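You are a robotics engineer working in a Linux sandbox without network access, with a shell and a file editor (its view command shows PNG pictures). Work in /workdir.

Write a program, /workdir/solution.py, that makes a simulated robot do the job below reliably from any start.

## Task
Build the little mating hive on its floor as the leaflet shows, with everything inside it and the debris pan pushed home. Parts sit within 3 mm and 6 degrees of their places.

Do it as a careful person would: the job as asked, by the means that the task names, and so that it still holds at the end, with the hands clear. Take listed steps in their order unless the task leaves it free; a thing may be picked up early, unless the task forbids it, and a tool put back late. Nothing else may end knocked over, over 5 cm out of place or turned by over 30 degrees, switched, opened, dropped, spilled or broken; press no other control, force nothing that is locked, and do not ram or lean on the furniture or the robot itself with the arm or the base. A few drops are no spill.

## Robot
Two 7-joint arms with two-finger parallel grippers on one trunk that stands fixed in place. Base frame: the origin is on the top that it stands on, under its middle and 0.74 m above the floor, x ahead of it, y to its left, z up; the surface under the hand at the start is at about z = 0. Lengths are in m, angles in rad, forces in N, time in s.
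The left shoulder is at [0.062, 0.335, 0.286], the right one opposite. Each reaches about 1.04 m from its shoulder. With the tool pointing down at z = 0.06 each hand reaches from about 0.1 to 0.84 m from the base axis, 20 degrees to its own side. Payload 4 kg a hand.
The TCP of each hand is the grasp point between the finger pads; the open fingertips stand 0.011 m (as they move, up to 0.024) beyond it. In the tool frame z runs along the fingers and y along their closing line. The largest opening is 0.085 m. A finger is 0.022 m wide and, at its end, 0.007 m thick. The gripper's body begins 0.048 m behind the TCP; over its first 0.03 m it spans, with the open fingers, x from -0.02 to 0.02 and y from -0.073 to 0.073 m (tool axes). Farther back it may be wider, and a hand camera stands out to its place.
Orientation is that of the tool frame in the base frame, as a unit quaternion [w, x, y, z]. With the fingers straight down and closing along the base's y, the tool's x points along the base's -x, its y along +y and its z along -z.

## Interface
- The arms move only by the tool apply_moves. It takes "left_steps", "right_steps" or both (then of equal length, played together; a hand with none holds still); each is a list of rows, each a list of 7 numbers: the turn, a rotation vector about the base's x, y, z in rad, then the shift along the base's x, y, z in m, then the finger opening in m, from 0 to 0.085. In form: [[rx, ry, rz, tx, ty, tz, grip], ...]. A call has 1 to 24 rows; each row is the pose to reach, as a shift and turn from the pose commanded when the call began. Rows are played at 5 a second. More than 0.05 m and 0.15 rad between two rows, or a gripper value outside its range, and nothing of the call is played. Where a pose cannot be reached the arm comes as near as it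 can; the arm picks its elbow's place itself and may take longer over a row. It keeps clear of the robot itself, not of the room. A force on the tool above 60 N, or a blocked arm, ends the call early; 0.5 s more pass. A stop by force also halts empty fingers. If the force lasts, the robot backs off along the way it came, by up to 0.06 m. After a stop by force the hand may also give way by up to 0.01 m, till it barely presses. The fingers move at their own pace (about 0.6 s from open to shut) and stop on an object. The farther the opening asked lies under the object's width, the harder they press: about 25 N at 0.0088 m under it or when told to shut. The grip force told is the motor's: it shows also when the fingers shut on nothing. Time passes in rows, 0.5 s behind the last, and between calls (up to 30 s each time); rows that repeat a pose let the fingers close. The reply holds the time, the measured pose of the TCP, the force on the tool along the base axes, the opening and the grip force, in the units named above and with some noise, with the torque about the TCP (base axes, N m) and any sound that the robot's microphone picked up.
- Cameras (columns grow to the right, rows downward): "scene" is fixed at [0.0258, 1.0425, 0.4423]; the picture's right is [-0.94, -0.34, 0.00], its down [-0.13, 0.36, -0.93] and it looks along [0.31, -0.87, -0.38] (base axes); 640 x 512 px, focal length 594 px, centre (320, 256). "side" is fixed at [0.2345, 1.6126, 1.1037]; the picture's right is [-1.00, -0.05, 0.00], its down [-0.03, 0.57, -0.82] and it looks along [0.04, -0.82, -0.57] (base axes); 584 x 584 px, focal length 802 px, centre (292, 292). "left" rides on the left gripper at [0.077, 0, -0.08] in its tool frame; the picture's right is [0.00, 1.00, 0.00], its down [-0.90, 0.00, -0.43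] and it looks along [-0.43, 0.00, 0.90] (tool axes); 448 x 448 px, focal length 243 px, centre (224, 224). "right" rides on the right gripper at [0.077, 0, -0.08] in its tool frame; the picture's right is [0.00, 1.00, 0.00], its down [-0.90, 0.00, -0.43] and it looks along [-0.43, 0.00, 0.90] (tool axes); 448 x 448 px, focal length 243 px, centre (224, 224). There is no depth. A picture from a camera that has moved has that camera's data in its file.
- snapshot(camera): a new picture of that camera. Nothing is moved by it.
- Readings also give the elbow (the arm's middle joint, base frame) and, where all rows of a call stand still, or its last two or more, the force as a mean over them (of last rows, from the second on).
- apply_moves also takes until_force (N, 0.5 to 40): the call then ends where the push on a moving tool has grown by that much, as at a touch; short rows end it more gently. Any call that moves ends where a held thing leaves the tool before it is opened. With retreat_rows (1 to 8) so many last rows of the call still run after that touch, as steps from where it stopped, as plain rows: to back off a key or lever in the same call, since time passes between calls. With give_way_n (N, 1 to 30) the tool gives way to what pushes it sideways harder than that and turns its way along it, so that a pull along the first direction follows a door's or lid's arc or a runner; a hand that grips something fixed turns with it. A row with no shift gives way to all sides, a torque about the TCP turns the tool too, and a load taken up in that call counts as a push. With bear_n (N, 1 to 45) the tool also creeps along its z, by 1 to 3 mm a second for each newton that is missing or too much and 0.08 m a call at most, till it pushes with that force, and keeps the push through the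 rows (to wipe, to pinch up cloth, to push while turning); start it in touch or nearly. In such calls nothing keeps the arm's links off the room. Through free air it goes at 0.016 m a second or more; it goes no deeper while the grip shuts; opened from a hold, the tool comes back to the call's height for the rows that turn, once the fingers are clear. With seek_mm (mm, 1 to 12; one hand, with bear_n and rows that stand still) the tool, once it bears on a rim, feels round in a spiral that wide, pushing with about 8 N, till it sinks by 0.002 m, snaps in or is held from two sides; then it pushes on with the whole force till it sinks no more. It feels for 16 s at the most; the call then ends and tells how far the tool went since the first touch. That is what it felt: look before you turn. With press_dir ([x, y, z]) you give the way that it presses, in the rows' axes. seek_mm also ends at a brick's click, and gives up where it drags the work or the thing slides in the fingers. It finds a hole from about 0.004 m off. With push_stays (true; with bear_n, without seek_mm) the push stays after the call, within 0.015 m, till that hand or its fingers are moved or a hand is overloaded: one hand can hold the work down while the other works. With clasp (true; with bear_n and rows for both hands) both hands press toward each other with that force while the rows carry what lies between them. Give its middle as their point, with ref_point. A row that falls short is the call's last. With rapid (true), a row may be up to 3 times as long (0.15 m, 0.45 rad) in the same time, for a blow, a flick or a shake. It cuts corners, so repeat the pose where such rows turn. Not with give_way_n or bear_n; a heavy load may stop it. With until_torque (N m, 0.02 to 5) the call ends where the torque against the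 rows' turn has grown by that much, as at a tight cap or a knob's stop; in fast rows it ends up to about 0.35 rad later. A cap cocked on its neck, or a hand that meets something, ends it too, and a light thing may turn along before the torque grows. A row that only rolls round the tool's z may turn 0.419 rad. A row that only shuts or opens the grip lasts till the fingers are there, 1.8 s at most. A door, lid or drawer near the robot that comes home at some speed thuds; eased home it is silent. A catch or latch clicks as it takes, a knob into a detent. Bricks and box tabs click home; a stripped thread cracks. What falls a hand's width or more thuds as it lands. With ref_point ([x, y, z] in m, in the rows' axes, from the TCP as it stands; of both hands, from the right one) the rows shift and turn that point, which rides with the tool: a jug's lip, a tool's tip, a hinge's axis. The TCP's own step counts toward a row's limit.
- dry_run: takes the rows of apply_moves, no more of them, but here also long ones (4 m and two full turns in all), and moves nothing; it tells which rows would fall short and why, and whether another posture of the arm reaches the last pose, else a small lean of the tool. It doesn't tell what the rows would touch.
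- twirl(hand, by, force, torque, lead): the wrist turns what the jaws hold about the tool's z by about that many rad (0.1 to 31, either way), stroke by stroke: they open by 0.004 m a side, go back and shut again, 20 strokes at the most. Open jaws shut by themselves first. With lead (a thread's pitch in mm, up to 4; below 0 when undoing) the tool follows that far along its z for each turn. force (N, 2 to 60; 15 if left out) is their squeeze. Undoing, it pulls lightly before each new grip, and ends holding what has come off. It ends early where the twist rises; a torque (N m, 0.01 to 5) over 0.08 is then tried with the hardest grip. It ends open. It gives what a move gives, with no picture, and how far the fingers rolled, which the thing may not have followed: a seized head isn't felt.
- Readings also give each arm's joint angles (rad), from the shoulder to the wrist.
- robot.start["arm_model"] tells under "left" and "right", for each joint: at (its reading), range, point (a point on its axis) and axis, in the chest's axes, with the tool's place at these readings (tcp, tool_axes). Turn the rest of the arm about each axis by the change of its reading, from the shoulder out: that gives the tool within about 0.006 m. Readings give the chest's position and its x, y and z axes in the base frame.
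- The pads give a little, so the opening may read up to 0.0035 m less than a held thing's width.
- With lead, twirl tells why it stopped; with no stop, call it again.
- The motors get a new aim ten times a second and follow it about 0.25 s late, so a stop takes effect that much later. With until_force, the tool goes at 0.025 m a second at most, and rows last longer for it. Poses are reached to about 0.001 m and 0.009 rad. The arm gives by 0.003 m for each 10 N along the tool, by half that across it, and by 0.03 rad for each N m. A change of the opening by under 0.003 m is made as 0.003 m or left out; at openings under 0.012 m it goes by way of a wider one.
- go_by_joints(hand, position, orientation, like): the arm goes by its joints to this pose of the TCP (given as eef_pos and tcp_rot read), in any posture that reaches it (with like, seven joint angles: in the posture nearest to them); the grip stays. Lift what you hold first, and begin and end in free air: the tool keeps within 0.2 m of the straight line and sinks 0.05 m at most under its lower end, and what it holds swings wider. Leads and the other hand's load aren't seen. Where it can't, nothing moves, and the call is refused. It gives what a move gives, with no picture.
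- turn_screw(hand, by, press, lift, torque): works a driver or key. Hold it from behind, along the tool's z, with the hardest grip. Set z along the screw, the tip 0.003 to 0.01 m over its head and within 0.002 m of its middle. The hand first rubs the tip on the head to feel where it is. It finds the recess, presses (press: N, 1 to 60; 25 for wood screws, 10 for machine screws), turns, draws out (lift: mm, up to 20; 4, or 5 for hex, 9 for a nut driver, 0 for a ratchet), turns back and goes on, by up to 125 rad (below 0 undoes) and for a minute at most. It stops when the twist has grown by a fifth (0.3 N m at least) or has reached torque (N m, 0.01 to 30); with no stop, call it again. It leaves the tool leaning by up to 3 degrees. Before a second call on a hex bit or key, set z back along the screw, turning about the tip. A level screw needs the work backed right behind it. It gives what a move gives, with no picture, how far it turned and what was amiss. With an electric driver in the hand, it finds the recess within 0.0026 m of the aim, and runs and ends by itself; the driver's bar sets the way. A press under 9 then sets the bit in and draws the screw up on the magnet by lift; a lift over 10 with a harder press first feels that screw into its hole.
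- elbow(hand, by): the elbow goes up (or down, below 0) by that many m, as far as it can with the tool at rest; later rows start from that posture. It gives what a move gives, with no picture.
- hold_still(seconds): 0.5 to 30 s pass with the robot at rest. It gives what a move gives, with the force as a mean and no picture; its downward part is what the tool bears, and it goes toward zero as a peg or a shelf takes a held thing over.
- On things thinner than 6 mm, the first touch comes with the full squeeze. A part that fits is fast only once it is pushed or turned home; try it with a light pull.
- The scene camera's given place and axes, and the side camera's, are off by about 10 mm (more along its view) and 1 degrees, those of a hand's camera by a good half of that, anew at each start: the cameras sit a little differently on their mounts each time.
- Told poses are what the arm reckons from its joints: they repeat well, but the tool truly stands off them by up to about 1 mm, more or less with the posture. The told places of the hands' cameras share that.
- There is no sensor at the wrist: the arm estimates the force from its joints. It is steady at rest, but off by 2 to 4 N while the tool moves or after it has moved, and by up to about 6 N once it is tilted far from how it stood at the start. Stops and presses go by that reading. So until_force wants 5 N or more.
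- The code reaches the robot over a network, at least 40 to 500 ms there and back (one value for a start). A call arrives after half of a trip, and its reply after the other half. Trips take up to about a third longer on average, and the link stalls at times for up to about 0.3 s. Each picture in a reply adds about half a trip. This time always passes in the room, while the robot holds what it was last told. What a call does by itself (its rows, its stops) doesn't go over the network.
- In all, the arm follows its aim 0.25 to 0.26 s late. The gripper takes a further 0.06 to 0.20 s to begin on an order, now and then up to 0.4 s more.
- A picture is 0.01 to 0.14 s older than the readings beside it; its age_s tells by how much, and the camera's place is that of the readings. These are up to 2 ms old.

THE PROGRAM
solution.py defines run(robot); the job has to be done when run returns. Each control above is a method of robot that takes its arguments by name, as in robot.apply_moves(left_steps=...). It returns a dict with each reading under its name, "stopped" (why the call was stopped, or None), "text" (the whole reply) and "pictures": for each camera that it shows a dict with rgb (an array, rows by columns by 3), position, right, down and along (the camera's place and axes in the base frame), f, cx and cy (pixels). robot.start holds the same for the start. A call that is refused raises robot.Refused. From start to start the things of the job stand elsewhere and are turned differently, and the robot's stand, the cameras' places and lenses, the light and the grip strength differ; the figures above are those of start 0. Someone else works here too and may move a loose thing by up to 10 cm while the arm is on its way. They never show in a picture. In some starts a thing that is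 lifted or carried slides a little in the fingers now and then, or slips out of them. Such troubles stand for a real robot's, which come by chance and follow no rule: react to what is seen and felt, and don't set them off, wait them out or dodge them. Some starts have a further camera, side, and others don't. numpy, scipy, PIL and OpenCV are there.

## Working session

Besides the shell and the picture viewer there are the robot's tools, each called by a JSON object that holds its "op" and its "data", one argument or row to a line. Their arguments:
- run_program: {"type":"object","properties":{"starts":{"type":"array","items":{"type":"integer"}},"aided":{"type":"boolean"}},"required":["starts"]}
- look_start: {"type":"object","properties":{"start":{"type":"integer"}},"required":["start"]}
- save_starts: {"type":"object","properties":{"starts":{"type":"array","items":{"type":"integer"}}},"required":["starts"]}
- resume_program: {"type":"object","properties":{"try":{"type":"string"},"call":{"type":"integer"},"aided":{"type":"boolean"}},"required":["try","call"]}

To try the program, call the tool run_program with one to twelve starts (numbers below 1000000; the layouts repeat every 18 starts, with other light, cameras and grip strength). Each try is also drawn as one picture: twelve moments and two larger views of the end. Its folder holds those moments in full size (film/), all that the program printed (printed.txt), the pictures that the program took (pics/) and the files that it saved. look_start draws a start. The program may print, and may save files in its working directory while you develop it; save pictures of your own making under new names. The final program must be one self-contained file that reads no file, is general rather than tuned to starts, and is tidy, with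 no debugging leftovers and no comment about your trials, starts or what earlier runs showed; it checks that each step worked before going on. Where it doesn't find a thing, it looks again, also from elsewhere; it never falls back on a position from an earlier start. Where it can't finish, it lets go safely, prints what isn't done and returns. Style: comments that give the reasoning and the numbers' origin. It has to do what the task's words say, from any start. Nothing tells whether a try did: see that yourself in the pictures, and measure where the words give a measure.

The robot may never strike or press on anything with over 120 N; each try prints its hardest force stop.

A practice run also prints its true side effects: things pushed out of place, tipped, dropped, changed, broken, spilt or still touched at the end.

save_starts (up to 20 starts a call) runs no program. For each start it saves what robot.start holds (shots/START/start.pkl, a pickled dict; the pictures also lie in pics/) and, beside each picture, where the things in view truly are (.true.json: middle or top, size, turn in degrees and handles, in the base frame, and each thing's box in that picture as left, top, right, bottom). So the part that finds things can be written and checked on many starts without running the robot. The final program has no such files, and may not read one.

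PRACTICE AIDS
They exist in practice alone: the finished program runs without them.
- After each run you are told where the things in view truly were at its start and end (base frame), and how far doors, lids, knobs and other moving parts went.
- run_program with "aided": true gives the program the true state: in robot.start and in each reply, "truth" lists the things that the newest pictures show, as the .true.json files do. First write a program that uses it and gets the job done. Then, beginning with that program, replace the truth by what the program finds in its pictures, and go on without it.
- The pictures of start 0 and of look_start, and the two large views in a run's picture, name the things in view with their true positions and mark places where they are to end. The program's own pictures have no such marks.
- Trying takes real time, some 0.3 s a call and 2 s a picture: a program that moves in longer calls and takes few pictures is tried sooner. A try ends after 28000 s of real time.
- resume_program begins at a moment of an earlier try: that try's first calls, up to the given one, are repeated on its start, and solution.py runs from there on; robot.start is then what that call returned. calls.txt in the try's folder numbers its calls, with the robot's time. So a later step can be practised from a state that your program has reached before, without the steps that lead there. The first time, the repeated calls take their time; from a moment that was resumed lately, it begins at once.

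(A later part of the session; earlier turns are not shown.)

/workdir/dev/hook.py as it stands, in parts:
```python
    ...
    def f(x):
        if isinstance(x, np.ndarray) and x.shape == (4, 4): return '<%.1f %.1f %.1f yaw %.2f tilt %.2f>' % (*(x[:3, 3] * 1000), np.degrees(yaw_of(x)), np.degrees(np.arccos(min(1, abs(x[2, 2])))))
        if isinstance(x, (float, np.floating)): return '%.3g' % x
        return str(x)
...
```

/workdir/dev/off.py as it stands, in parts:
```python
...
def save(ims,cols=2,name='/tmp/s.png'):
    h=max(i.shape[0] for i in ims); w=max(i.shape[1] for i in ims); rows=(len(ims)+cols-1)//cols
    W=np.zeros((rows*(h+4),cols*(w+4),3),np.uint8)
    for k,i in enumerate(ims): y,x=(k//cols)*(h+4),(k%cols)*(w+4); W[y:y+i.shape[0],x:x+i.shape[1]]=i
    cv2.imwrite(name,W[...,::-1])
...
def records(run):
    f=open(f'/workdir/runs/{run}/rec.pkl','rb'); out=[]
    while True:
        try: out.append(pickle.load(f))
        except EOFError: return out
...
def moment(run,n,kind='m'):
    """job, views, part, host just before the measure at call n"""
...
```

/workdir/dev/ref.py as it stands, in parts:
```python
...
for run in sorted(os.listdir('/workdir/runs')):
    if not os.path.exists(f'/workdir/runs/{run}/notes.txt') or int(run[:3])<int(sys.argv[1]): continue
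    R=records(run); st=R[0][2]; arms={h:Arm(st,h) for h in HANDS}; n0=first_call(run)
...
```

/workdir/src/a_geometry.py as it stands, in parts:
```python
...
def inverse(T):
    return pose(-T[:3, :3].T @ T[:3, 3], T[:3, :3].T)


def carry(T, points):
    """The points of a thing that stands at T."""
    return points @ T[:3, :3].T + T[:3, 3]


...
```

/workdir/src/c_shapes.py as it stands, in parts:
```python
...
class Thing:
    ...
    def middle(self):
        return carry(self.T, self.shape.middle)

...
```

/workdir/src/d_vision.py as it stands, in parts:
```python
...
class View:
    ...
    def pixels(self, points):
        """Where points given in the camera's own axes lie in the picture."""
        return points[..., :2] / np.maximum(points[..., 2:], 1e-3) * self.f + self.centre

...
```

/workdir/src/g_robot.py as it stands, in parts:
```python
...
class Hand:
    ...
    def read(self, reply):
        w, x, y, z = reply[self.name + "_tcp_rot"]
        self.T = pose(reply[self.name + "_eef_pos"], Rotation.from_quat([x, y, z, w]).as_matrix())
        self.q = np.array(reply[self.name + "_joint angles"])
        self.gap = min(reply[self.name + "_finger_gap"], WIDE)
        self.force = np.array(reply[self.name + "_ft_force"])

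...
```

{"op": "run_program", "data": {
  "starts": [3,7,11,6,0,5,13,2],
  "aided": true
}}

```text
start 3: the program ran to its end; ended at 1289 s after 445 calls; force stops 0; side effects: none; picture: runs/021_start3/film.png
truly, at the start (base frame, m): hive floor middle [0.487, -0.157, 0.067], turned -99.0 degrees; debris pan middle [0.401, 0.112, 0.014], turned -85.0 degrees; notched side wall middle [0.184, -0.137, 0.058], turned -12.0 degrees; notched side wall middle [0.192, -0.094, 0.058], turned -12.0 degrees; entrance wall middle [0.166, -0.223, 0.058], turned -12.0 degrees; end wall middle [0.175, -0.18, 0.058], turned -12.0 degrees; wax frame middle [0.745, -0.169, 0.051], turned -6.0 degrees; wax frame middle [0.699, -0.164, 0.051], turned -6.0 degrees; wax frame middle [0.653, -0.159, 0.051], turned -6.0 degrees; queen excluder middle [0.79, -0.174, 0.057], turned -6.0 degrees; feeder middle [0.717, 0.069, 0.04], turned 80.0 degrees; bee candy middle [0.608, 0.046, 0.017], turned 87.0 degrees; crown board middle [0.163, 0.082, 0.011], turned 108.0 degrees; queen cell middle [-0.122, -0.056, 0.022], turned 43.0 degrees; entrance block middle [0.03, -0.239, 0.012], turned -179.0 degrees; hive roof middle [0.912, -0.014, 0.029], turned -88.0 degrees
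truly, at the end (base frame, m): hive floor middle [0.509, -0.087, 0.067], turned -120.0 degrees; debris pan middle [0.481, -0.09, 0.018], turned -120.0 degrees; notched side wall middle [0.184, -0.137, 0.058], turned -12.0 degrees; notched side wall middle [0.192, -0.094, 0.058], turned -12.0 degrees; entrance wall middle [0.166, -0.223, 0.058], turned -12.0 degrees; end wall middle [0.175, -0.18, 0.058], turned -12.0 degrees; wax frame middle [0.745, -0.169, 0.051], turned -6.0 degrees; wax frame middle [0.699, -0.164, 0.051], turned -6.0 degrees; wax frame middle [0.653, -0.159, 0.051], turned -6.0 degrees; queen excluder middle [0.79, -0.174, 0.057], turned -6.0 degrees; feeder middle [0.743, 0.096, 0.023], turned -89.0 degrees; bee candy middle [0.608, 0.046, 0.017], turned 87.0 degrees; crown board middle [0.163, 0.082, 0.011], turned 108.0 degrees; queen cell middle [-0.122, -0.056, 0.022], turned 43.0 degrees; entrance block middle [0.03, -0.239, 0.012], turned -179.0 degrees; hive roof middle [0.912, -0.014, 0.029], turned -88.0 degrees
FAILED not found: feeder

start 7: the program ran to its end; ended at 561 s after 238 calls; force stops 0; side effects: none; picture: runs/021_start7/film.png
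truly, at the start (base frame, m): hive floor middle [0.44, 0.098, 0.067], turned -89.0 degrees; debris pan middle [0.432, -0.15, 0.014], turned 178.0 degrees; notched side wall middle [0.662, 0.162, 0.058], turned -179.0 degrees; notched side wall middle [0.663, 0.118, 0.058], turned -179.0 degrees; entrance wall middle [0.66, 0.25, 0.058], turned -179.0 degrees; end wall middle [0.661, 0.206, 0.058], turned -179.0 degrees; wax frame middle [0.241, 0.104, 0.051], turned 177.0 degrees; wax frame middle [0.287, 0.102, 0.051], turned 177.0 degrees; wax frame middle [0.333, 0.099, 0.051], turned 177.0 degrees; queen excluder middle [0.195, 0.107, 0.057], turned 177.0 degrees; feeder middle [0.376, 0.327, 0.04], turned -48.0 degrees; bee candy middle [-0.138, 0.194, 0.017], turned -42.0 degrees; crown board middle [0.889, -0.003, 0.011], turned 105.0 degrees; queen cell middle [0.979, 0.148, 0.022], turned 149.0 degrees; entrance block middle [1.006, 0.016, 0.012], turned 5.0 degrees; hive roof middle [0.209, -0.12, 0.029], turned -11.0 degrees
truly, at the end (base frame, m): hive floor middle [0.491, 0.021, 0.067], turned 180.0 degrees; debris pan middle [0.475, 0.044, 0.018], turned 180.0 degrees; notched side wall middle [0.662, 0.162, 0.058], turned -179.0 degrees; notched side wall middle [0.663, 0.118, 0.058], turned -179.0 degrees; entrance wall middle [0.66, 0.25, 0.058], turned -179.0 degrees; end wall middle [0.661, 0.206, 0.058], turned -179.0 degrees; wax frame middle [0.241, 0.104, 0.051], turned 177.0 degrees; wax frame middle [0.287, 0.102, 0.051], turned 177.0 degrees; wax frame middle [0.333, 0.099, 0.051], turned 177.0 degrees; queen excluder middle [0.195, 0.107, 0.057], turned 177.0 degrees; feeder middle [0.297, 0.356, 0.023], turned 102.0 degrees;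 bee candy middle [-0.138, 0.194, 0.017], turned -42.0 degrees; crown board middle [0.889, -0.003, 0.011], turned 105.0 degrees; queen cell middle [0.979, 0.148, 0.022], turned 149.0 degrees; entrance block middle [1.006, 0.016, 0.012], turned 5.0 degrees; hive roof middle [0.209, -0.12, 0.029], turned -11.0 degrees
FAILED no hand can bring the feeder to its place

start 11: the program ran to its end; ended at 1345 s after 645 calls; force stops 0; side effects: none; picture: runs/021_start11/film.png
truly, at the start (base frame, m): hive floor middle [0.445, 0.285, 0.067], turned 99.0 degrees; debris pan middle [0.673, -0.066, 0.014], turned 168.0 degrees; notched side wall middle [0.706, 0.154, 0.058], turned 155.0 degrees; notched side wall middle [0.687, 0.115, 0.058], turned 155.0 degrees; entrance wall middle [0.743, 0.234, 0.058], turned 155.0 degrees; end wall middle [0.724, 0.194, 0.058], turned 155.0 degrees; wax frame middle [0.222, 0.188, 0.051], turned -174.0 degrees; wax frame middle [0.268, 0.193, 0.051], turned -174.0 degrees; wax frame middle [0.314, 0.198, 0.051], turned -174.0 degrees; queen excluder middle [0.177, 0.182, 0.057], turned -174.0 degrees; feeder middle [0.048, 0.182, 0.04], turned 38.0 degrees; bee candy middle [-0.002, -0.112, 0.017], turned -152.0 degrees; crown board middle [0.99, -0.007, 0.011], turned 134.0 degrees; queen cell middle [0.975, 0.323, 0.022], turned -171.0 degrees; entrance block middle [1.048, 0.286, 0.012], turned 61.0 degrees; hive roof middle [0.202, -0.038, 0.029], turned 98.0 degrees
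truly, at the end (base frame, m): hive floor middle [0.444, 0.285, 0.067], turned 99.0 degrees; debris pan middle [0.463, 0.307, 0.018], turned 99.0 degrees; notched side wall middle [0.498, 0.31, 0.076], turned 99.0 degrees; notched side wall middle [0.384, 0.292, 0.076], turned 99.0 degrees; entrance wall middle [0.457, 0.205, 0.076], turned 9.0 degrees; end wall middle [0.425, 0.398, 0.076], turned -171.0 degrees; wax frame middle [0.222, 0.188, 0.051], turned -174.0 degrees; wax frame middle [0.268, 0.193, 0.051], turned -174.0 degrees; wax frame middle [0.314, 0.198, 0.051], turned -174.0 degrees; queen excluder middle [0.437, 0.325, 0.076], turned 99.0 degrees; feeder middle [0.432, 0.359, 0.066], turned 99.0 degrees; bee candy middle [0.432, 0.36, 0.047], turned -82.0 degrees; crown board middle [0.99, -0.007, 0.011], turned 134.0 degrees; queen cell middle [0.975, 0.323, 0.022], turned -171.0 degrees; entrance block middle [0.499, 0.024, 0.012], turned -45.0 degrees; hive roof middle [0.202, -0.038, 0.029], turned 98.0 degrees
FAILED the entrance block can't be brought there as it is held

start 6: the program ran to its end; ended at 1061 s after 425 calls; force stops 0; side effects: none; picture: runs/021_start6/film.png
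truly, at the start (base frame, m): hive floor middle [0.126, 0.176, 0.067], turned 171.0 degrees; debris pan middle [0.454, 0.246, 0.014], turned -19.0 degrees; notched side wall middle [0.293, 0.452, 0.058], turned -86.0 degrees; notched side wall middle [0.337, 0.455, 0.058], turned -86.0 degrees; entrance wall middle [0.205, 0.446, 0.058], turned -86.0 degrees; end wall middle [0.249, 0.449, 0.058], turned -86.0 degrees; wax frame middle [0.159, -0.077, 0.051], turned -91.0 degrees; wax frame middle [0.159, -0.031, 0.051], turned -91.0 degrees; wax frame middle [0.16, 0.015, 0.051], turned -91.0 degrees; queen excluder middle [0.158, -0.123, 0.057], turned -91.0 degrees; feeder middle [0.065, -0.205, 0.04], turned 83.0 degrees; bee candy middle [0.328, -0.125, 0.017], turned 13.0 degrees; crown board middle [0.345, 0.712, 0.011], turned 87.0 degrees; queen cell middle [0.521, 0.475, 0.022], turned -80.0 degrees; entrance block middle [0.088, 0.724, 0.012], turned 46.0 degrees; hive roof middle [0.437, -0.274, 0.029], turned 177.0 degrees
truly, at the end (base frame, m): hive floor middle [0.392, 0.02, 0.067], turned -180.0 degrees; debris pan middle [0.374, 0.043, 0.018], turned -180.0 degrees; notched side wall middle [0.293, 0.452, 0.058], turned -86.0 degrees; notched side wall middle [0.337, 0.455, 0.058], turned -86.0 degrees; entrance wall middle [0.205, 0.446, 0.058], turned -86.0 degrees; end wall middle [0.249, 0.449, 0.058], turned -86.0 degrees; wax frame middle [0.159, -0.077, 0.051], turned -91.0 degrees; wax frame middle [0.159, -0.031, 0.051], turned -91.0 degrees; wax frame middle [0.16, 0.015, 0.051], turned -91.0 degrees; queen excluder middle [0.158, -0.123, 0.057], turned -91.0 degrees; feeder middle [0.167, -0.265, 0.023], turned -66.0 degrees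; bee candy middle [0.328, -0.125, 0.017], turned 13.0 degrees; crown board middle [0.345, 0.712, 0.011], turned 87.0 degrees; queen cell middle [0.521, 0.475, 0.022], turned -80.0 degrees; entrance block middle [0.088, 0.724, 0.012], turned 46.0 degrees; hive roof middle [0.437, -0.274, 0.029], turned 177.0 degrees
FAILED not found: feeder

start 0: the program ran to its end; ended at 2020 s after 918 calls; force stops 0; side effects: none; picture: runs/021_start0/film.png
truly, at the start (base frame, m): hive floor middle [0.215, 0.003, 0.067], turned -96.0 degrees; debris pan middle [0.434, -0.05, 0.014], turned -172.0 degrees; notched side wall middle [0.294, 0.271, 0.058], turned -73.0 degrees; notched side wall middle [0.336, 0.284, 0.058], turned -73.0 degrees; entrance wall middle [0.209, 0.245, 0.058], turned -73.0 degrees; end wall middle [0.252, 0.258, 0.058], turned -73.0 degrees; wax frame middle [0.268, -0.276, 0.051], turned -95.0 degrees; wax frame middle [0.272, -0.23, 0.051], turned -95.0 degrees; wax frame middle [0.276, -0.184, 0.051], turned -95.0 degrees; queen excluder middle [0.264, -0.322, 0.057], turned -95.0 degrees; feeder middle [0.419, -0.348, 0.04], turned -87.0 degrees; bee candy middle [0.148, -0.403, 0.017], turned 115.0 degrees; crown board middle [0.516, 0.369, 0.011], turned -78.0 degrees; queen cell middle [0.207, 0.49, 0.022], turned -45.0 degrees; entrance block middle [0.387, 0.61, 0.012], turned -5.0 degrees; hive roof middle [0.454, -0.533, 0.029], turned -177.0 degrees
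truly, at the end (base frame, m): hive floor middle [0.382, 0.098, 0.067], turned 14.0 degrees; debris pan middle [0.404, 0.08, 0.018], turned 14.0 degrees; notched side wall middle [0.384, 0.158, 0.076], turned 14.0 degrees; notched side wall middle [0.413, 0.045, 0.076], turned 14.0 degrees; entrance wall middle [0.304, 0.078, 0.076], turned -76.0 degrees; end wall middle [0.493, 0.126, 0.076], turned 104.0 degrees; wax frame middle [0.334, 0.085, 0.082], turned -165.0 degrees; wax frame middle [0.366, 0.094, 0.082], turned 14.0 degrees; wax frame middle [0.398, 0.102, 0.082], turned -166.0 degrees; queen excluder middle [0.422, 0.108, 0.076], turned -166.0 degrees; feeder middle [0.455, 0.116, 0.066], turned -166.0 degrees; bee candy middle [0.454, 0.116, 0.047], turned -166.0 degrees; crown board middle [0.399, 0.101, 0.137], turned 14.0 degrees; queen cell middle [0.351, 0.089, 0.124], turned -81.0 degrees; entrance block middle [0.292, 0.074, 0.038], turned -166.0 degrees; hive roof middle [0.4, 0.102, 0.147], turned 15.0 degrees
DONE 15

start 5: the program ran to its end; ended at 774 s after 354 calls; force stops 0; side effects: none; picture: runs/021_start5/film.png
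truly, at the start (base frame, m): hive floor middle [0.225, -0.116, 0.067], turned 96.0 degrees; debris pan middle [0.486, -0.08, 0.014], turned -86.0 degrees; notched side wall middle [0.224, 0.146, 0.058], turned -101.0 degrees; notched side wall middle [0.267, 0.138, 0.058], turned -101.0 degrees; entrance wall middle [0.137, 0.162, 0.058], turned -101.0 degrees; end wall middle [0.181, 0.154, 0.058], turned -101.0 degrees; wax frame middle [0.232, -0.373, 0.051], turned -90.0 degrees; wax frame middle [0.232, -0.327, 0.051], turned -90.0 degrees; wax frame middle [0.232, -0.281, 0.051], turned -90.0 degrees; queen excluder middle [0.232, -0.419, 0.057], turned -90.0 degrees; feeder middle [0.434, -0.397, 0.04], turned 77.0 degrees; bee candy middle [0.07, -0.205, 0.017], turned 161.0 degrees; crown board middle [0.532, 0.288, 0.011], turned -143.0 degrees; queen cell middle [0.187, 0.387, 0.022], turned 73.0 degrees; entrance block middle [0.22, 0.525, 0.012], turned 2.0 degrees; hive roof middle [0.447, -0.657, 0.029], turned -2.0 degrees
truly, at the end (base frame, m): hive floor middle [0.225, -0.115, 0.067], turned 96.0 degrees; debris pan middle [0.489, -0.081, 0.014], turned -85.0 degrees; notched side wall middle [0.224, 0.146, 0.058], turned -101.0 degrees; notched side wall middle [0.263, 0.139, 0.058], turned -101.0 degrees; entrance wall middle [0.102, 0.116, 0.025], turned -78.0 degrees; end wall middle [0.196, 0.12, 0.058], turned -115.0 degrees; wax frame middle [0.233, -0.373, 0.051], turned -90.0 degrees; wax frame middle [0.232, -0.34, 0.05], turned -90.0 degrees; wax frame middle [0.233, -0.294, 0.05], turned -90.0 degrees; queen excluder middle [0.235, -0.422, 0.045], turned -90.0 degrees; feeder middle [0.38, -0.166, 0.04], turned 92.0 degrees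; bee candy middle [0.07, -0.205, 0.017], turned 161.0 degrees; crown board middle [0.361, -0.008, 0.024], turned 86.0 degrees; queen cell middle [0.187, 0.387, 0.022], turned 73.0 degrees; entrance block middle [0.26, 0.451, 0.006], turned -38.0 degrees; hive roof middle [0.468, -0.604, 0.029], turned 3.0 degrees

start 13: the program ran to its end; ended at 774 s after 307 calls; force stops 0; side effects: hive candy was dropped, not set down; hive crown was dropped, not set down; hive roof was dropped, not set down; hive drawer was dropped, not set down; picture: runs/021_start13/film.png
truly, at the start (base frame, m): hive floor middle [0.206, -0.236, 0.067], turned 90.0 degrees; debris pan middle [0.412, -0.239, 0.014], turned -88.0 degrees; notched side wall middle [0.2, 0.026, 0.058], turned -85.0 degrees; notched side wall middle [0.244, 0.03, 0.058], turned -85.0 degrees; entrance wall middle [0.113, 0.018, 0.058], turned -85.0 degrees; end wall middle [0.157, 0.022, 0.058], turned -85.0 degrees; wax frame middle [0.254, -0.491, 0.051], turned -92.0 degrees; wax frame middle [0.256, -0.445, 0.051], turned -92.0 degrees; wax frame middle [0.258, -0.399, 0.051], turned -92.0 degrees; queen excluder middle [0.252, -0.537, 0.057], turned -92.0 degrees; feeder middle [-0.002, -0.522, 0.04], turned -152.0 degrees; bee candy middle [0.183, -0.744, 0.017], turned 134.0 degrees; crown board middle [0.256, 0.287, 0.011], turned -94.0 degrees; queen cell middle [0.392, -0.094, 0.022], turned -116.0 degrees; entrance block middle [0.131, 0.236, 0.012], turned -29.0 degrees; hive roof middle [0.457, -0.718, 0.029], turned 49.0 degrees
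truly, at the end (base frame, m): hive floor middle [0.205, -0.236, 0.067], turned 91.0 degrees; debris pan middle [0.333, -0.179, 0.029], turned 46.0 degrees; notched side wall middle [0.204, 0.027, 0.058], turned -85.0 degrees; notched side wall middle [0.244, 0.03, 0.058], turned -85.0 degrees; entrance wall middle [0.109, 0.019, 0.058], turned -85.0 degrees; end wall middle [0.135, -0.067, 0.031], turned -65.0 degrees; wax frame middle [0.255, -0.504, 0.05], turned -92.0 degrees; wax frame middle [0.254, -0.458, 0.05], turned -92.0 degrees; wax frame middle [0.256, -0.387, 0.05], turned -92.0 degrees; queen excluder middle [0.252, -0.541, 0.057], turned -92.0 degrees; feeder middle [0.457, -0.401, 0.045], turned -93.0 degrees; bee candy middle [0.235, -0.72, 0.017], turned 137.0 degrees; crown board middle [0.308, 0.263, 0.011], turned -94.0 degrees; queen cell middle [0.364, -0.027, 0.022], turned -117.0 degrees; entrance block middle [0.131, 0.236, 0.012], turned -29.0 degrees; hive roof middle [0.453, -0.485, 0.066], turned 86.0 degrees

start 2: the program ran to its end; ended at 755 s after 346 calls; force stops 0; side effects: hive crown was dropped, not set down; hive side was dropped, not set down; hive roof was dropped, not set down; hive feeder was dropped, not set down; hive candy was dropped, not set down; picture: runs/021_start2/film.png
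truly, at the start (base frame, m): hive floor middle [0.217, 0.03, 0.067], turned 172.0 degrees; debris pan middle [0.433, 0.214, 0.014], turned -5.0 degrees; notched side wall middle [0.262, 0.276, 0.058], turned -94.0 degrees; notched side wall middle [0.305, 0.272, 0.058], turned -94.0 degrees; entrance wall middle [0.174, 0.282, 0.058], turned -94.0 degrees; end wall middle [0.218, 0.279, 0.058], turned -94.0 degrees; wax frame middle [0.261, -0.216, 0.051], turned -78.0 degrees; wax frame middle [0.251, -0.171, 0.051], turned -78.0 degrees; wax frame middle [0.241, -0.126, 0.051], turned -78.0 degrees; queen excluder middle [0.271, -0.261, 0.057], turned -78.0 degrees; feeder middle [0.195, -0.509, 0.04], turned -108.0 degrees; bee candy middle [0.261, -0.407, 0.017], turned 70.0 degrees; crown board middle [0.372, 0.547, 0.011], turned -42.0 degrees; queen cell middle [0.435, 0.392, 0.022], turned 7.0 degrees; entrance block middle [0.051, 0.443, 0.012], turned -59.0 degrees; hive roof middle [0.472, -0.459, 0.029], turned 96.0 degrees
truly, at the end (base frame, m): hive floor middle [0.217, 0.03, 0.067], turned 172.0 degrees; debris pan middle [0.433, 0.214, 0.014], turned -5.0 degrees; notched side wall middle [0.262, 0.273, 0.058], turned -95.0 degrees; notched side wall middle [0.306, 0.272, 0.058], turned -94.0 degrees; entrance wall middle [0.174, 0.282, 0.058], turned -94.0 degrees; end wall middle [0.148, 0.158, 0.055], turned -96.0 degrees; wax frame middle [0.261, -0.216, 0.051], turned -77.0 degrees; wax frame middle [0.251, -0.171, 0.051], turned -77.0 degrees; wax frame middle [0.238, -0.113, 0.05], turned -78.0 degrees; queen excluder middle [0.201, -0.159, 0.095], turned 98.0 degrees; feeder middle [0.17, -0.656, 0.023], turned 126.0 degrees; bee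 candy middle [0.26, -0.413, 0.017], turned 70.0 degrees; crown board middle [0.407, 0.429, 0.011], turned -73.0 degrees; queen cell middle [0.494, 0.313, 0.022], turned 83.0 degrees; entrance block middle [0.059, 0.448, 0.006], turned -52.0 degrees; hive roof middle [0.469, -0.445, 0.029], turned 100.0 degrees
```

```bash
cd /workdir; for r in 021_start3 021_start7 021_start6 021_start11 021_start0; do echo == $r; grep -h "TAKE\|TROUBLE\|lifted\|tool before\|left the\|slid\|REFUSED" runs/$r/notes.txt | grep -v "no hand can\|not found" | sed 's/lean.*//; s/the commanded pose.*//' | cut -c1-90 | awk '{ $1=$1; printf "%s; ", $0 } END {print ""}'; done; cat > dev/fall.py <<'E'
"""readings round each 'left the tool' stop"""
exec(open('/workdir/dev/off.py').read())
for run in sys.argv[1:]:
    R=records(run)
    for n,(name,kw,r) in enumerate(R):
        if isinstance(r,dict) and 'left the tool' in (r.get('stopped') or ''):
            h='left' if '(left' in r['stopped'] else 'right'; print('==',run,n,h)
            for k in range(n-7,n+1):
                r=R[k][2]
                if h+'_eef_pos' in r: print(k,R[k][0][:6],r['time_s'],r[h+'_eef_pos'],r[h+'_finger_gap'],r[h+'_grasp_force'],np.round(R[k][1].get('position',[]),2) if R[k][1].get('hand')==h else '')
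E
python3 dev/fall.py 021_start3 021_start7 021_start6
```

```text
== 021_start3
[42] TAKE floor right; [56] lifted 0.773 0.945; [67] TAKE debris pan left; [81] lifted 1.39 0.228; [96] TAKE debris pan right; [145] TAKE feeder left; [157] stopped apply_moves stopped in row 6 (left hand): the held thing left the tool;; [157] TROUBLE the feeder didn't come up; 
== 021_start7
[43] TAKE floor left; [58] lifted 0.739 0.868; [70] TAKE debris pan left; [82] TROUBLE the jaws missed the debris pan; [82] TAKE debris pan right; [88] TROUBLE the debris pan has moved; [88] TAKE debris pan right; [102] lifted 0.406 0.495; [119] TAKE debris pan left; [168] TAKE feeder left; [180] stopped apply_moves stopped in row 5 (left hand): the held thing left the tool;; [180] TROUBLE the feeder didn't come up; 
== 021_start6
[44] TAKE floor right; [59] lifted 0.738 0.877; [71] TAKE debris pan right; [85] lifted 0.651 0.906; [101] TAKE debris pan right; [140] TROUBLE the debris pan isn't where it was let go; [140] TAKE debris pan right; [192] TAKE feeder left; [198] TROUBLE the feeder has moved; [198] TAKE feeder left; [216] lifted 27.7 0.471; [225] TROUBLE the feeder slid in the jaws; [225] TAKE feeder left; [241] lifted 0.754 0.185; [242] stopped go_by_joints stopped (left hand): the held thing left the tool;; [242] TROUBLE the left arm was stopped on its way (stopped (left hand): the held thing lef; 
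== 021_start11
[47] TAKE debris pan left; [61] lifted 0.497 0.231; [76] TAKE debris pan left; [126] TAKE feeder left; [141] lifted 0.309 0.425; [195] TAKE candy left; [214] lifted 0.726 1.01; [242] TAKE end wall left; [256] lifted 0.276 0.234; [289] TAKE entrance wall left; [303] lifted 0.497 0.262; [339] TAKE side wall left; [355] lifted 0.549 0.349; [384] TROUBLE the side wall sits 3.9 mm and 2 degrees off its place; [391] TAKE side wall left; [406] lifted 0.704 0.0639; [439] TAKE side wall left; [455] lifted 0.44 1.11; [489] TAKE excluder left; [507] lifted 0.743 0.503; [539] TAKE entrance block left; [554] lifted 1.32 0.84; [575] TROUBLE the entrance block sticks; [595] TROUBLE the entrance block sticks; [601] TROUBLE the entrance block met something on its way; [607] TROUBLE the entrance block met something on its way; [627] TROUBLE the entrance block sticks; [633] TROUBLE the entrance block met something on its way; [639] TROUBLE the entrance block met something on its way; [639] TROUBLE the entrance block can't be brought there as it is held; 
== 021_start0
[44] TAKE floor left; [58] stopped apply_moves stopped in row 5 (left hand): the held thing left the tool;; [58] TROUBLE the floor didn't come up; [67] TAKE floor right; [82] lifted 1.11 1.49; [93] TAKE debris pan right; [102] TROUBLE the debris pan isn't where it was; [106] TAKE debris pan left; [121] lifted 0.0667 0.0716; [122] stopped go_by_joints stopped (left hand): the held thing left the tool;; [122] TROUBLE the left arm was stopped on its way (stopped (left hand): the held thing lef; [128] TAKE debris pan left; [142] lifted 0.617 0.345; [158] TAKE debris pan left; [200] TAKE feeder right; [213] stopped apply_moves stopped in row 1 (right hand): the held thing left the tool;; [213] TROUBLE the feeder didn't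 come up; [223] TAKE feeder right; [238] lifted 0.253 0.513; [266] TAKE candy left; [283] lifted 1.22 1.16; [317] TAKE end wall right; [332] lifted 0.47 0.377; [366] TAKE entrance wall right; [384] lifted 0.966 0.165; [412] TAKE side wall right; [427] lifted 0.419 0.308; [459] TAKE side wall left; [474] lifted 0.321 0.32; [508] TAKE excluder right; [522] lifted 0.887 0.351; [550] TAKE entrance block left; [564] lifted 0.799 0.694; [608] TAKE frame left; [625] lifted 0.692 0.563; [657] TAKE frame left; [672] lifted 0.409 0.307; [673] stopped go_by_joints stopped (left hand): the held thing left the tool;; [673] TROUBLE the left arm was stopped on its way (stopped (left hand): the held thing lef; [679] TAKE frame left; [693] lifted 0.639 0.342; [719] TAKE frame left; [734] lifted 0.398 0.101; [766] TAKE crown board left; [780] lifted 0.268 0.298; [820] TAKE queen cell left; [834] lifted 0.292 1.08; [862] TAKE roof right; [876] lifted 0.486 0.173; 
== 021_start3 157 left
151 apply_ 341.9 [0.7142, 0.0694, 0.1143] 0.0696 0.2 
152 hold_s 343.1 [0.7143, 0.0695, 0.1149] 0.0696 0.1 
154 apply_ 346.2 [0.714, 0.0687, 0.0746] 0.0696 0.1 
155 apply_ 347.8 [0.714, 0.0686, 0.0747] 0.0453 19.6 
156 apply_ 349.4 [0.7145, 0.0687, 0.11] 0.0453 20.0 
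157 apply_ 351.4 [0.7138, 0.0685, 0.2247] 0.0357 0.1 
== 021_start7 180 left
174 apply_ 400.4 [0.3749, 0.3264, 0.114] 0.0689 0.2 
175 hold_s 401.6 [0.3749, 0.3264, 0.1143] 0.0689 0.0 
177 apply_ 403.9 [0.3748, 0.3271, 0.0736] 0.0689 0.0 
178 apply_ 405.4 [0.3747, 0.3271, 0.0738] 0.0449 28.1 
179 apply_ 406.9 [0.3748, 0.3271, 0.1093] 0.0449 27.9 
180 apply_ 408.3 [0.3746, 0.3269, 0.1957] 0.0348 0.0 
== 021_start6 242 left
236 apply_ 533.4 [0.1415, -0.2174, 0.0743] 0.0694 0.0 
237 apply_ 535.0 [0.1416, -0.2174, 0.0744] 0.0449 31.3 
238 apply_ 536.6 [0.1417, -0.217, 0.109] 0.0449 31.4 
239 apply_ 538.5 [0.1415, -0.2165, 0.2245] 0.0449 31.6 
240 hold_s 539.6 [0.1415, -0.2167, 0.2241] 0.0449 31.1 
242 go_by_ 541.7 [0.1655, -0.2019, 0.2273] 0.0355 0.1 [0.32 0.02 0.23]
```

```bash
cd /workdir; cat > /tmp/a.py <<'E'
exec(open('/workdir/dev/off.py').read())
import re
for run in ('021_start5','021_start13','021_start2'):
    print('==',run); last=None
    L=open(f'/workdir/runs/{run}/notes.txt').read().split('\n')
    for i,l in enumerate(L):
        if 'DROP' in l: print(l[:100])
        if 'SKIP' in l:
            j=i+1
            while L[j] and L[j][0]!='[': j+=1
            print(l[:14],L[j-1][:90])
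        if ' truth ' in l and ' truth ' not in ' '.join(L[i+1:i+3]): print('     ',[(t['name'][-10:],t['centre'],t.get('tilt')) for t in eval(l[l.index('truth')+6:])])
E
python3 /tmp/a.py | cut -c1-260; ls runs/021_start*/d_*
```

```text
== 021_start5
[59] DROP feeder <374.4 -165.7 155.5 yaw 87.42 tilt 0.18>
      [('feeder', [0.378, -0.161, 0.04], 0)]
[93] DROP end wall <195.6 122.1 161.0 yaw -116.71 tilt 0.53>
      [(' side wall', [0.224, 0.146, 0.058], 0), (' side wall', [0.267, 0.138, 0.058], 0), ('rance wall', [0.137, 0.162, 0.058], 0), ('end wall', [0.195, 0.121, 0.058], 0)]
[128] DROP entrance wall <167.5 132.8 158.1 yaw -93.34 tilt 2.89>
      [(' side wall', [0.224, 0.146, 0.058], 0), ('rance wall', [0.102, 0.116, 0.025], 115), ('end wall', [0.196, 0.12, 0.058], 0)]
[151] SKIP 5 y ValueError: need at least one array to concatenate
[167] DROP excluder <261.1 -384.0 157.8 yaw -88.77 tilt 0.74>
      [('rance wall', [0.102, 0.116, 0.025], 115), ('wax frame', [0.233, -0.373, 0.051], 0), ('wax frame', [0.232, -0.327, 0.051], 0), ('n excluder', [0.235, -0.422, 0.045], 44)]
[189] SKIP 9 y ValueError: need at least one array to concatenate
[205] DROP entrance block <313.7 501.6 165.9 yaw -10.93 tilt 1.66>
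      [('rance wall', [0.102, 0.116, 0.025], 115), ('n excluder', [0.235, -0.422, 0.045], 44), ('ance block', [0.26, 0.451, 0.006], 90)]
[227] SKIP 2 y ValueError: need at least one array to concatenate
[235] SKIP 13  ValueError: need at least one array to concatenate
[254] DROP frame <233.0 -278.7 159.2 yaw -90.87 tilt 0.13>
      [('rance wall', [0.102, 0.116, 0.025], 115), ('wax frame', [0.233, -0.373, 0.051], 0), ('wax frame', [0.232, -0.34, 0.05], 19), ('wax frame', [0.233, -0.294, 0.05], 19), ('n excluder', [0.235, -0.422, 0.045], 44), ('ance block', [0.26, 0.451, 0.006], 90)
[278] SKIP 6 y ValueError: need at least one array to concatenate
[297] DROP crown board <315.9 -54.1 158.0 yaw 120.16 tilt 0.25>
      [(' side wall', [0.263, 0.139, 0.058], 6), ('rance wall', [0.102, 0.116, 0.025], 115), ('wax frame', [0.232, -0.34, 0.05], 19), ('wax frame', [0.233, -0.294, 0.05], 19), ('n excluder', [0.235, -0.422, 0.045], 44), ('rown board', [0.361, -0.008, 0.024], 9
[333] DROP roof <466.4 -613.6 152.4 yaw 2.98 tilt 0.03>
      [(' side wall', [0.263, 0.139, 0.058], 6), ('rance wall', [0.102, 0.116, 0.025], 115), ('wax frame', [0.232, -0.34, 0.05], 19), ('wax frame', [0.233, -0.294, 0.05], 19), ('n excluder', [0.235, -0.422, 0.045], 44), ('rown board', [0.361, -0.008, 0.024], 9
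[354] SKIP 0 y ValueError: need at least one array to concatenate
== 021_start13
[59] DROP feeder <256.0 -427.8 156.8 yaw 54.09 tilt 3.07>
      [('wax frame', [0.254, -0.504, 0.05], 19), ('wax frame', [0.256, -0.458, 0.05], 19), ('wax frame', [0.256, -0.387, 0.05], 19), ('feeder', [0.437, -0.427, 0.045], 90)]
[90] DROP end wall <182.1 -57.1 164.6 yaw -135.53 tilt 0.48>
      [(' side wall', [0.204, 0.027, 0.058], 6), ('rance wall', [0.109, 0.019, 0.058], 6), ('end wall', [0.135, -0.067, 0.031], 90), ('wax frame', [0.254, -0.504, 0.05], 19), ('wax frame', [0.256, -0.458, 0.05], 19), ('wax frame', [0.256, -0.387, 0.05], 19), (
[110] SKIP 4 y ValueError: need at least one array to concatenate
[116] SKIP 5 y ValueError: need at least one array to concatenate
[121] SKIP 7 l <run_path>.Trouble: the frame rack isn't where it was
[121] SKIP 9 T IndexError: list index out of range
[121] SKIP 8 a AttributeError: 'NoneType' object has no attribute 'hand'
[137] DROP candy <238.4 -721.3 149.2 yaw -43.61 tilt 1.04>
      [(' side wall', [0.204, 0.027, 0.058], 6), ('rance wall', [0.109, 0.019, 0.058], 6), ('end wall', [0.135, -0.067, 0.031], 90), ('wax frame', [0.254, -0.504, 0.05], 19), ('wax frame', [0.256, -0.458, 0.05], 19), ('wax frame', [0.256, -0.387, 0.05], 19), (
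[169] DROP queen cell <364.8 -25.5 155.5 yaw 1.93 tilt 1.09>
      [(' side wall', [0.204, 0.027, 0.058], 6), ('rance wall', [0.109, 0.019, 0.058], 6), ('end wall', [0.135, -0.067, 0.031], 90), ('wax frame', [0.254, -0.504, 0.05], 19), ('wax frame', [0.256, -0.458, 0.05], 19), ('wax frame', [0.256, -0.387, 0.05], 19), (
[189] SKIP 10  IndexError: list index out of range
[195] SKIP 6 y ValueError: need at least one array to concatenate
[214] DROP crown board <306.7 262.5 128.6 yaw -94.20 tilt 0.12>
      [(' side wall', [0.204, 0.027, 0.058], 6), ('rance wall', [0.109, 0.019, 0.058], 6), ('end wall', [0.135, -0.067, 0.031], 90), ('wax frame', [0.254, -0.504, 0.05], 19), ('wax frame', [0.256, -0.458, 0.05], 19), ('wax frame', [0.256, -0.387, 0.05], 19), (
[252] DROP roof <407.7 -455.4 211.8 yaw 62.23 tilt 0.32>
      [(' side wall', [0.204, 0.027, 0.058], 6), ('rance wall', [0.109, 0.019, 0.058], 6), ('end wall', [0.135, -0.067, 0.031], 90), ('wax frame', [0.255, -0.504, 0.05], 19), ('wax frame', [0.254, -0.458, 0.05], 19), ('wax frame', [0.256, -0.387, 0.05], 19), (
[288] DROP debris pan <355.3 -125.6 232.2 yaw 34.44 tilt 1.14>
      [('debris pan', [0.333, -0.179, 0.029], 11), (' side wall', [0.204, 0.027, 0.058], 6), ('rance wall', [0.109, 0.019, 0.058], 6), ('end wall', [0.135, -0.067, 0.031], 90), ('wax frame', [0.255, -0.504, 0.05], 19), ('wax frame', [0.254, -0.458, 0.05], 19),
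== 021_start2
[59] DROP feeder <208.2 -495.8 153.3 yaw 75.19 tilt 0.15>
      [('feeder', [0.17, -0.656, 0.023], 90)]
[95] DROP end wall <150.6 171.8 175.1 yaw -96.40 tilt 0.21>
      [('end wall', [0.148, 0.158, 0.055], 6), ('feeder', [0.17, -0.656, 0.023], 90)]
[120] SKIP 4 y ValueError: need at least one array to concatenate
[136] DROP side wall <261.5 272.1 161.1 yaw -95.29 tilt 0.26>
      [(' side wall', [0.262, 0.273, 0.058], 0), (' side wall', [0.306, 0.272, 0.058], 0), ('rance wall', [0.174, 0.282, 0.058], 0), ('end wall', [0.148, 0.158, 0.055], 6), ('feeder', [0.17, -0.656, 0.023], 90)]
[169] DROP excluder <240.6 -151.9 184.0 yaw -125.84 tilt 0.40>
      [('end wall', [0.148, 0.158, 0.055], 6), ('wax frame', [0.261, -0.216, 0.051], 0), ('wax frame', [0.251, -0.171, 0.051], 0), ('wax frame', [0.238, -0.113, 0.05], 19), ('n excluder', [0.201, -0.159, 0.095], 90), ('feeder', [0.17, -0.656, 0.023], 90)]
[194] SKIP 9 l <run_path>.Trouble: the frame rack isn't where it was
[210] DROP entrance block <61.4 454.6 150.1 yaw -63.35 tilt 1.23>
      [('end wall', [0.148, 0.158, 0.055], 6), ('wax frame', [0.238, -0.113, 0.05], 19), ('n excluder', [0.201, -0.159, 0.095], 90), ('feeder', [0.17, -0.656, 0.023], 90), ('ance block', [0.059, 0.448, 0.006], 90)]
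[245] DROP candy <259.8 -414.2 150.5 yaw 70.73 tilt 0.69>
      [('end wall', [0.148, 0.158, 0.055], 6), ('wax frame', [0.238, -0.113, 0.05], 19), ('n excluder', [0.201, -0.159, 0.095], 90), ('feeder', [0.17, -0.656, 0.023], 90), ('bee candy', [0.26, -0.413, 0.017], 0), ('ance block', [0.059, 0.448, 0.006], 90)]
[273] SKIP 13  <run_path>.Trouble: the queen cell isn't where it was
[273] SKIP 10  IndexError: list index out of range
[280] SKIP 6 y ValueError: need at least one array to concatenate
[296] DROP crown board <406.7 428.6 165.0 yaw -72.44 tilt 0.39>
      [('end wall', [0.148, 0.158, 0.055], 6), ('wax frame', [0.238, -0.113, 0.05], 19), ('n excluder', [0.201, -0.159, 0.095], 90), ('feeder', [0.17, -0.656, 0.023], 90), ('rown board', [0.407, 0.429, 0.011], 0), ('queen cell', [0.494, 0.313, 0.022], 180), ('
[329] DROP roof <474.6 -445.0 150.5 yaw -77.92 tilt 0.22>
      [('end wall', [0.148, 0.158, 0.055], 6), ('wax frame', [0.238, -0.113, 0.05], 19), ('n excluder', [0.201, -0.159, 0.095], 90), ('feeder', [0.17, -0.656, 0.023], 90), ('queen cell', [0.494, 0.313, 0.022], 180), ('ance block', [0.059, 0.448, 0.006], 90), (
[346] SKIP 0 a AttributeError: 'NoneType' object has no attribute 'hand'
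runs/021_start13/d_105.pkl
runs/021_start13/d_153.pkl
runs/021_start13/d_189.pkl
runs/021_start13/d_235.pkl
runs/021_start13/d_273.pkl
runs/021_start13/d_307.pkl
runs/021_start13/d_75.pkl
runs/021_start2/d_113.pkl
runs/021_start2/d_152.pkl
runs/021_start2/d_187.pkl
runs/021_start2/d_226.pkl
runs/021_start2/d_263.pkl
runs/021_start2/d_313.pkl
runs/021_start2/d_346.pkl
runs/021_start2/d_78.pkl
runs/021_start5/d_112.pkl
runs/021_start5/d_145.pkl
runs/021_start5/d_184.pkl
runs/021_start5/d_221.pkl
runs/021_start5/d_272.pkl
runs/021_start5/d_317.pkl
runs/021_start5/d_349.pkl
runs/021_start5/d_77.pkl
```

```bash
cd /workdir; cat >> dev/off.py <<'E'
def drops():
    return [(f.split('/')[-2],int(f.split('_')[-1][:-4])) for f in sorted(glob.glob('/workdir/runs/*/d_*.pkl'),key=lambda f:(f.split('/')[-2],int(f.split('_')[-1][:-4])))]
E
cat > /tmp/a.py <<'E'
exec(open('/workdir/dev/off.py').read())
ims=[]
for run,n in drops():
    job,V,part,_=moment(run,n,'d')
    for v in V[:2]:
        im=(255*(v.rgb/255.)**.7).astype(np.uint8); p=v.pixels(carry(inverse(v.T),part.middle()*[1,1,0]+[0,0,.03])).astype(int).clip(115,448-115)
        im=im[p[1]-115:p[1]+115,p[0]-115:p[0]+115].copy(); cv2.putText(im,f'{run[9:]}/{n} {part.name}',(2,12),0,.45,(255,255,255),1); ims.append(im)
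save(ims,8)
E
python3 /tmp/a.py
```

```text
(no output)
```

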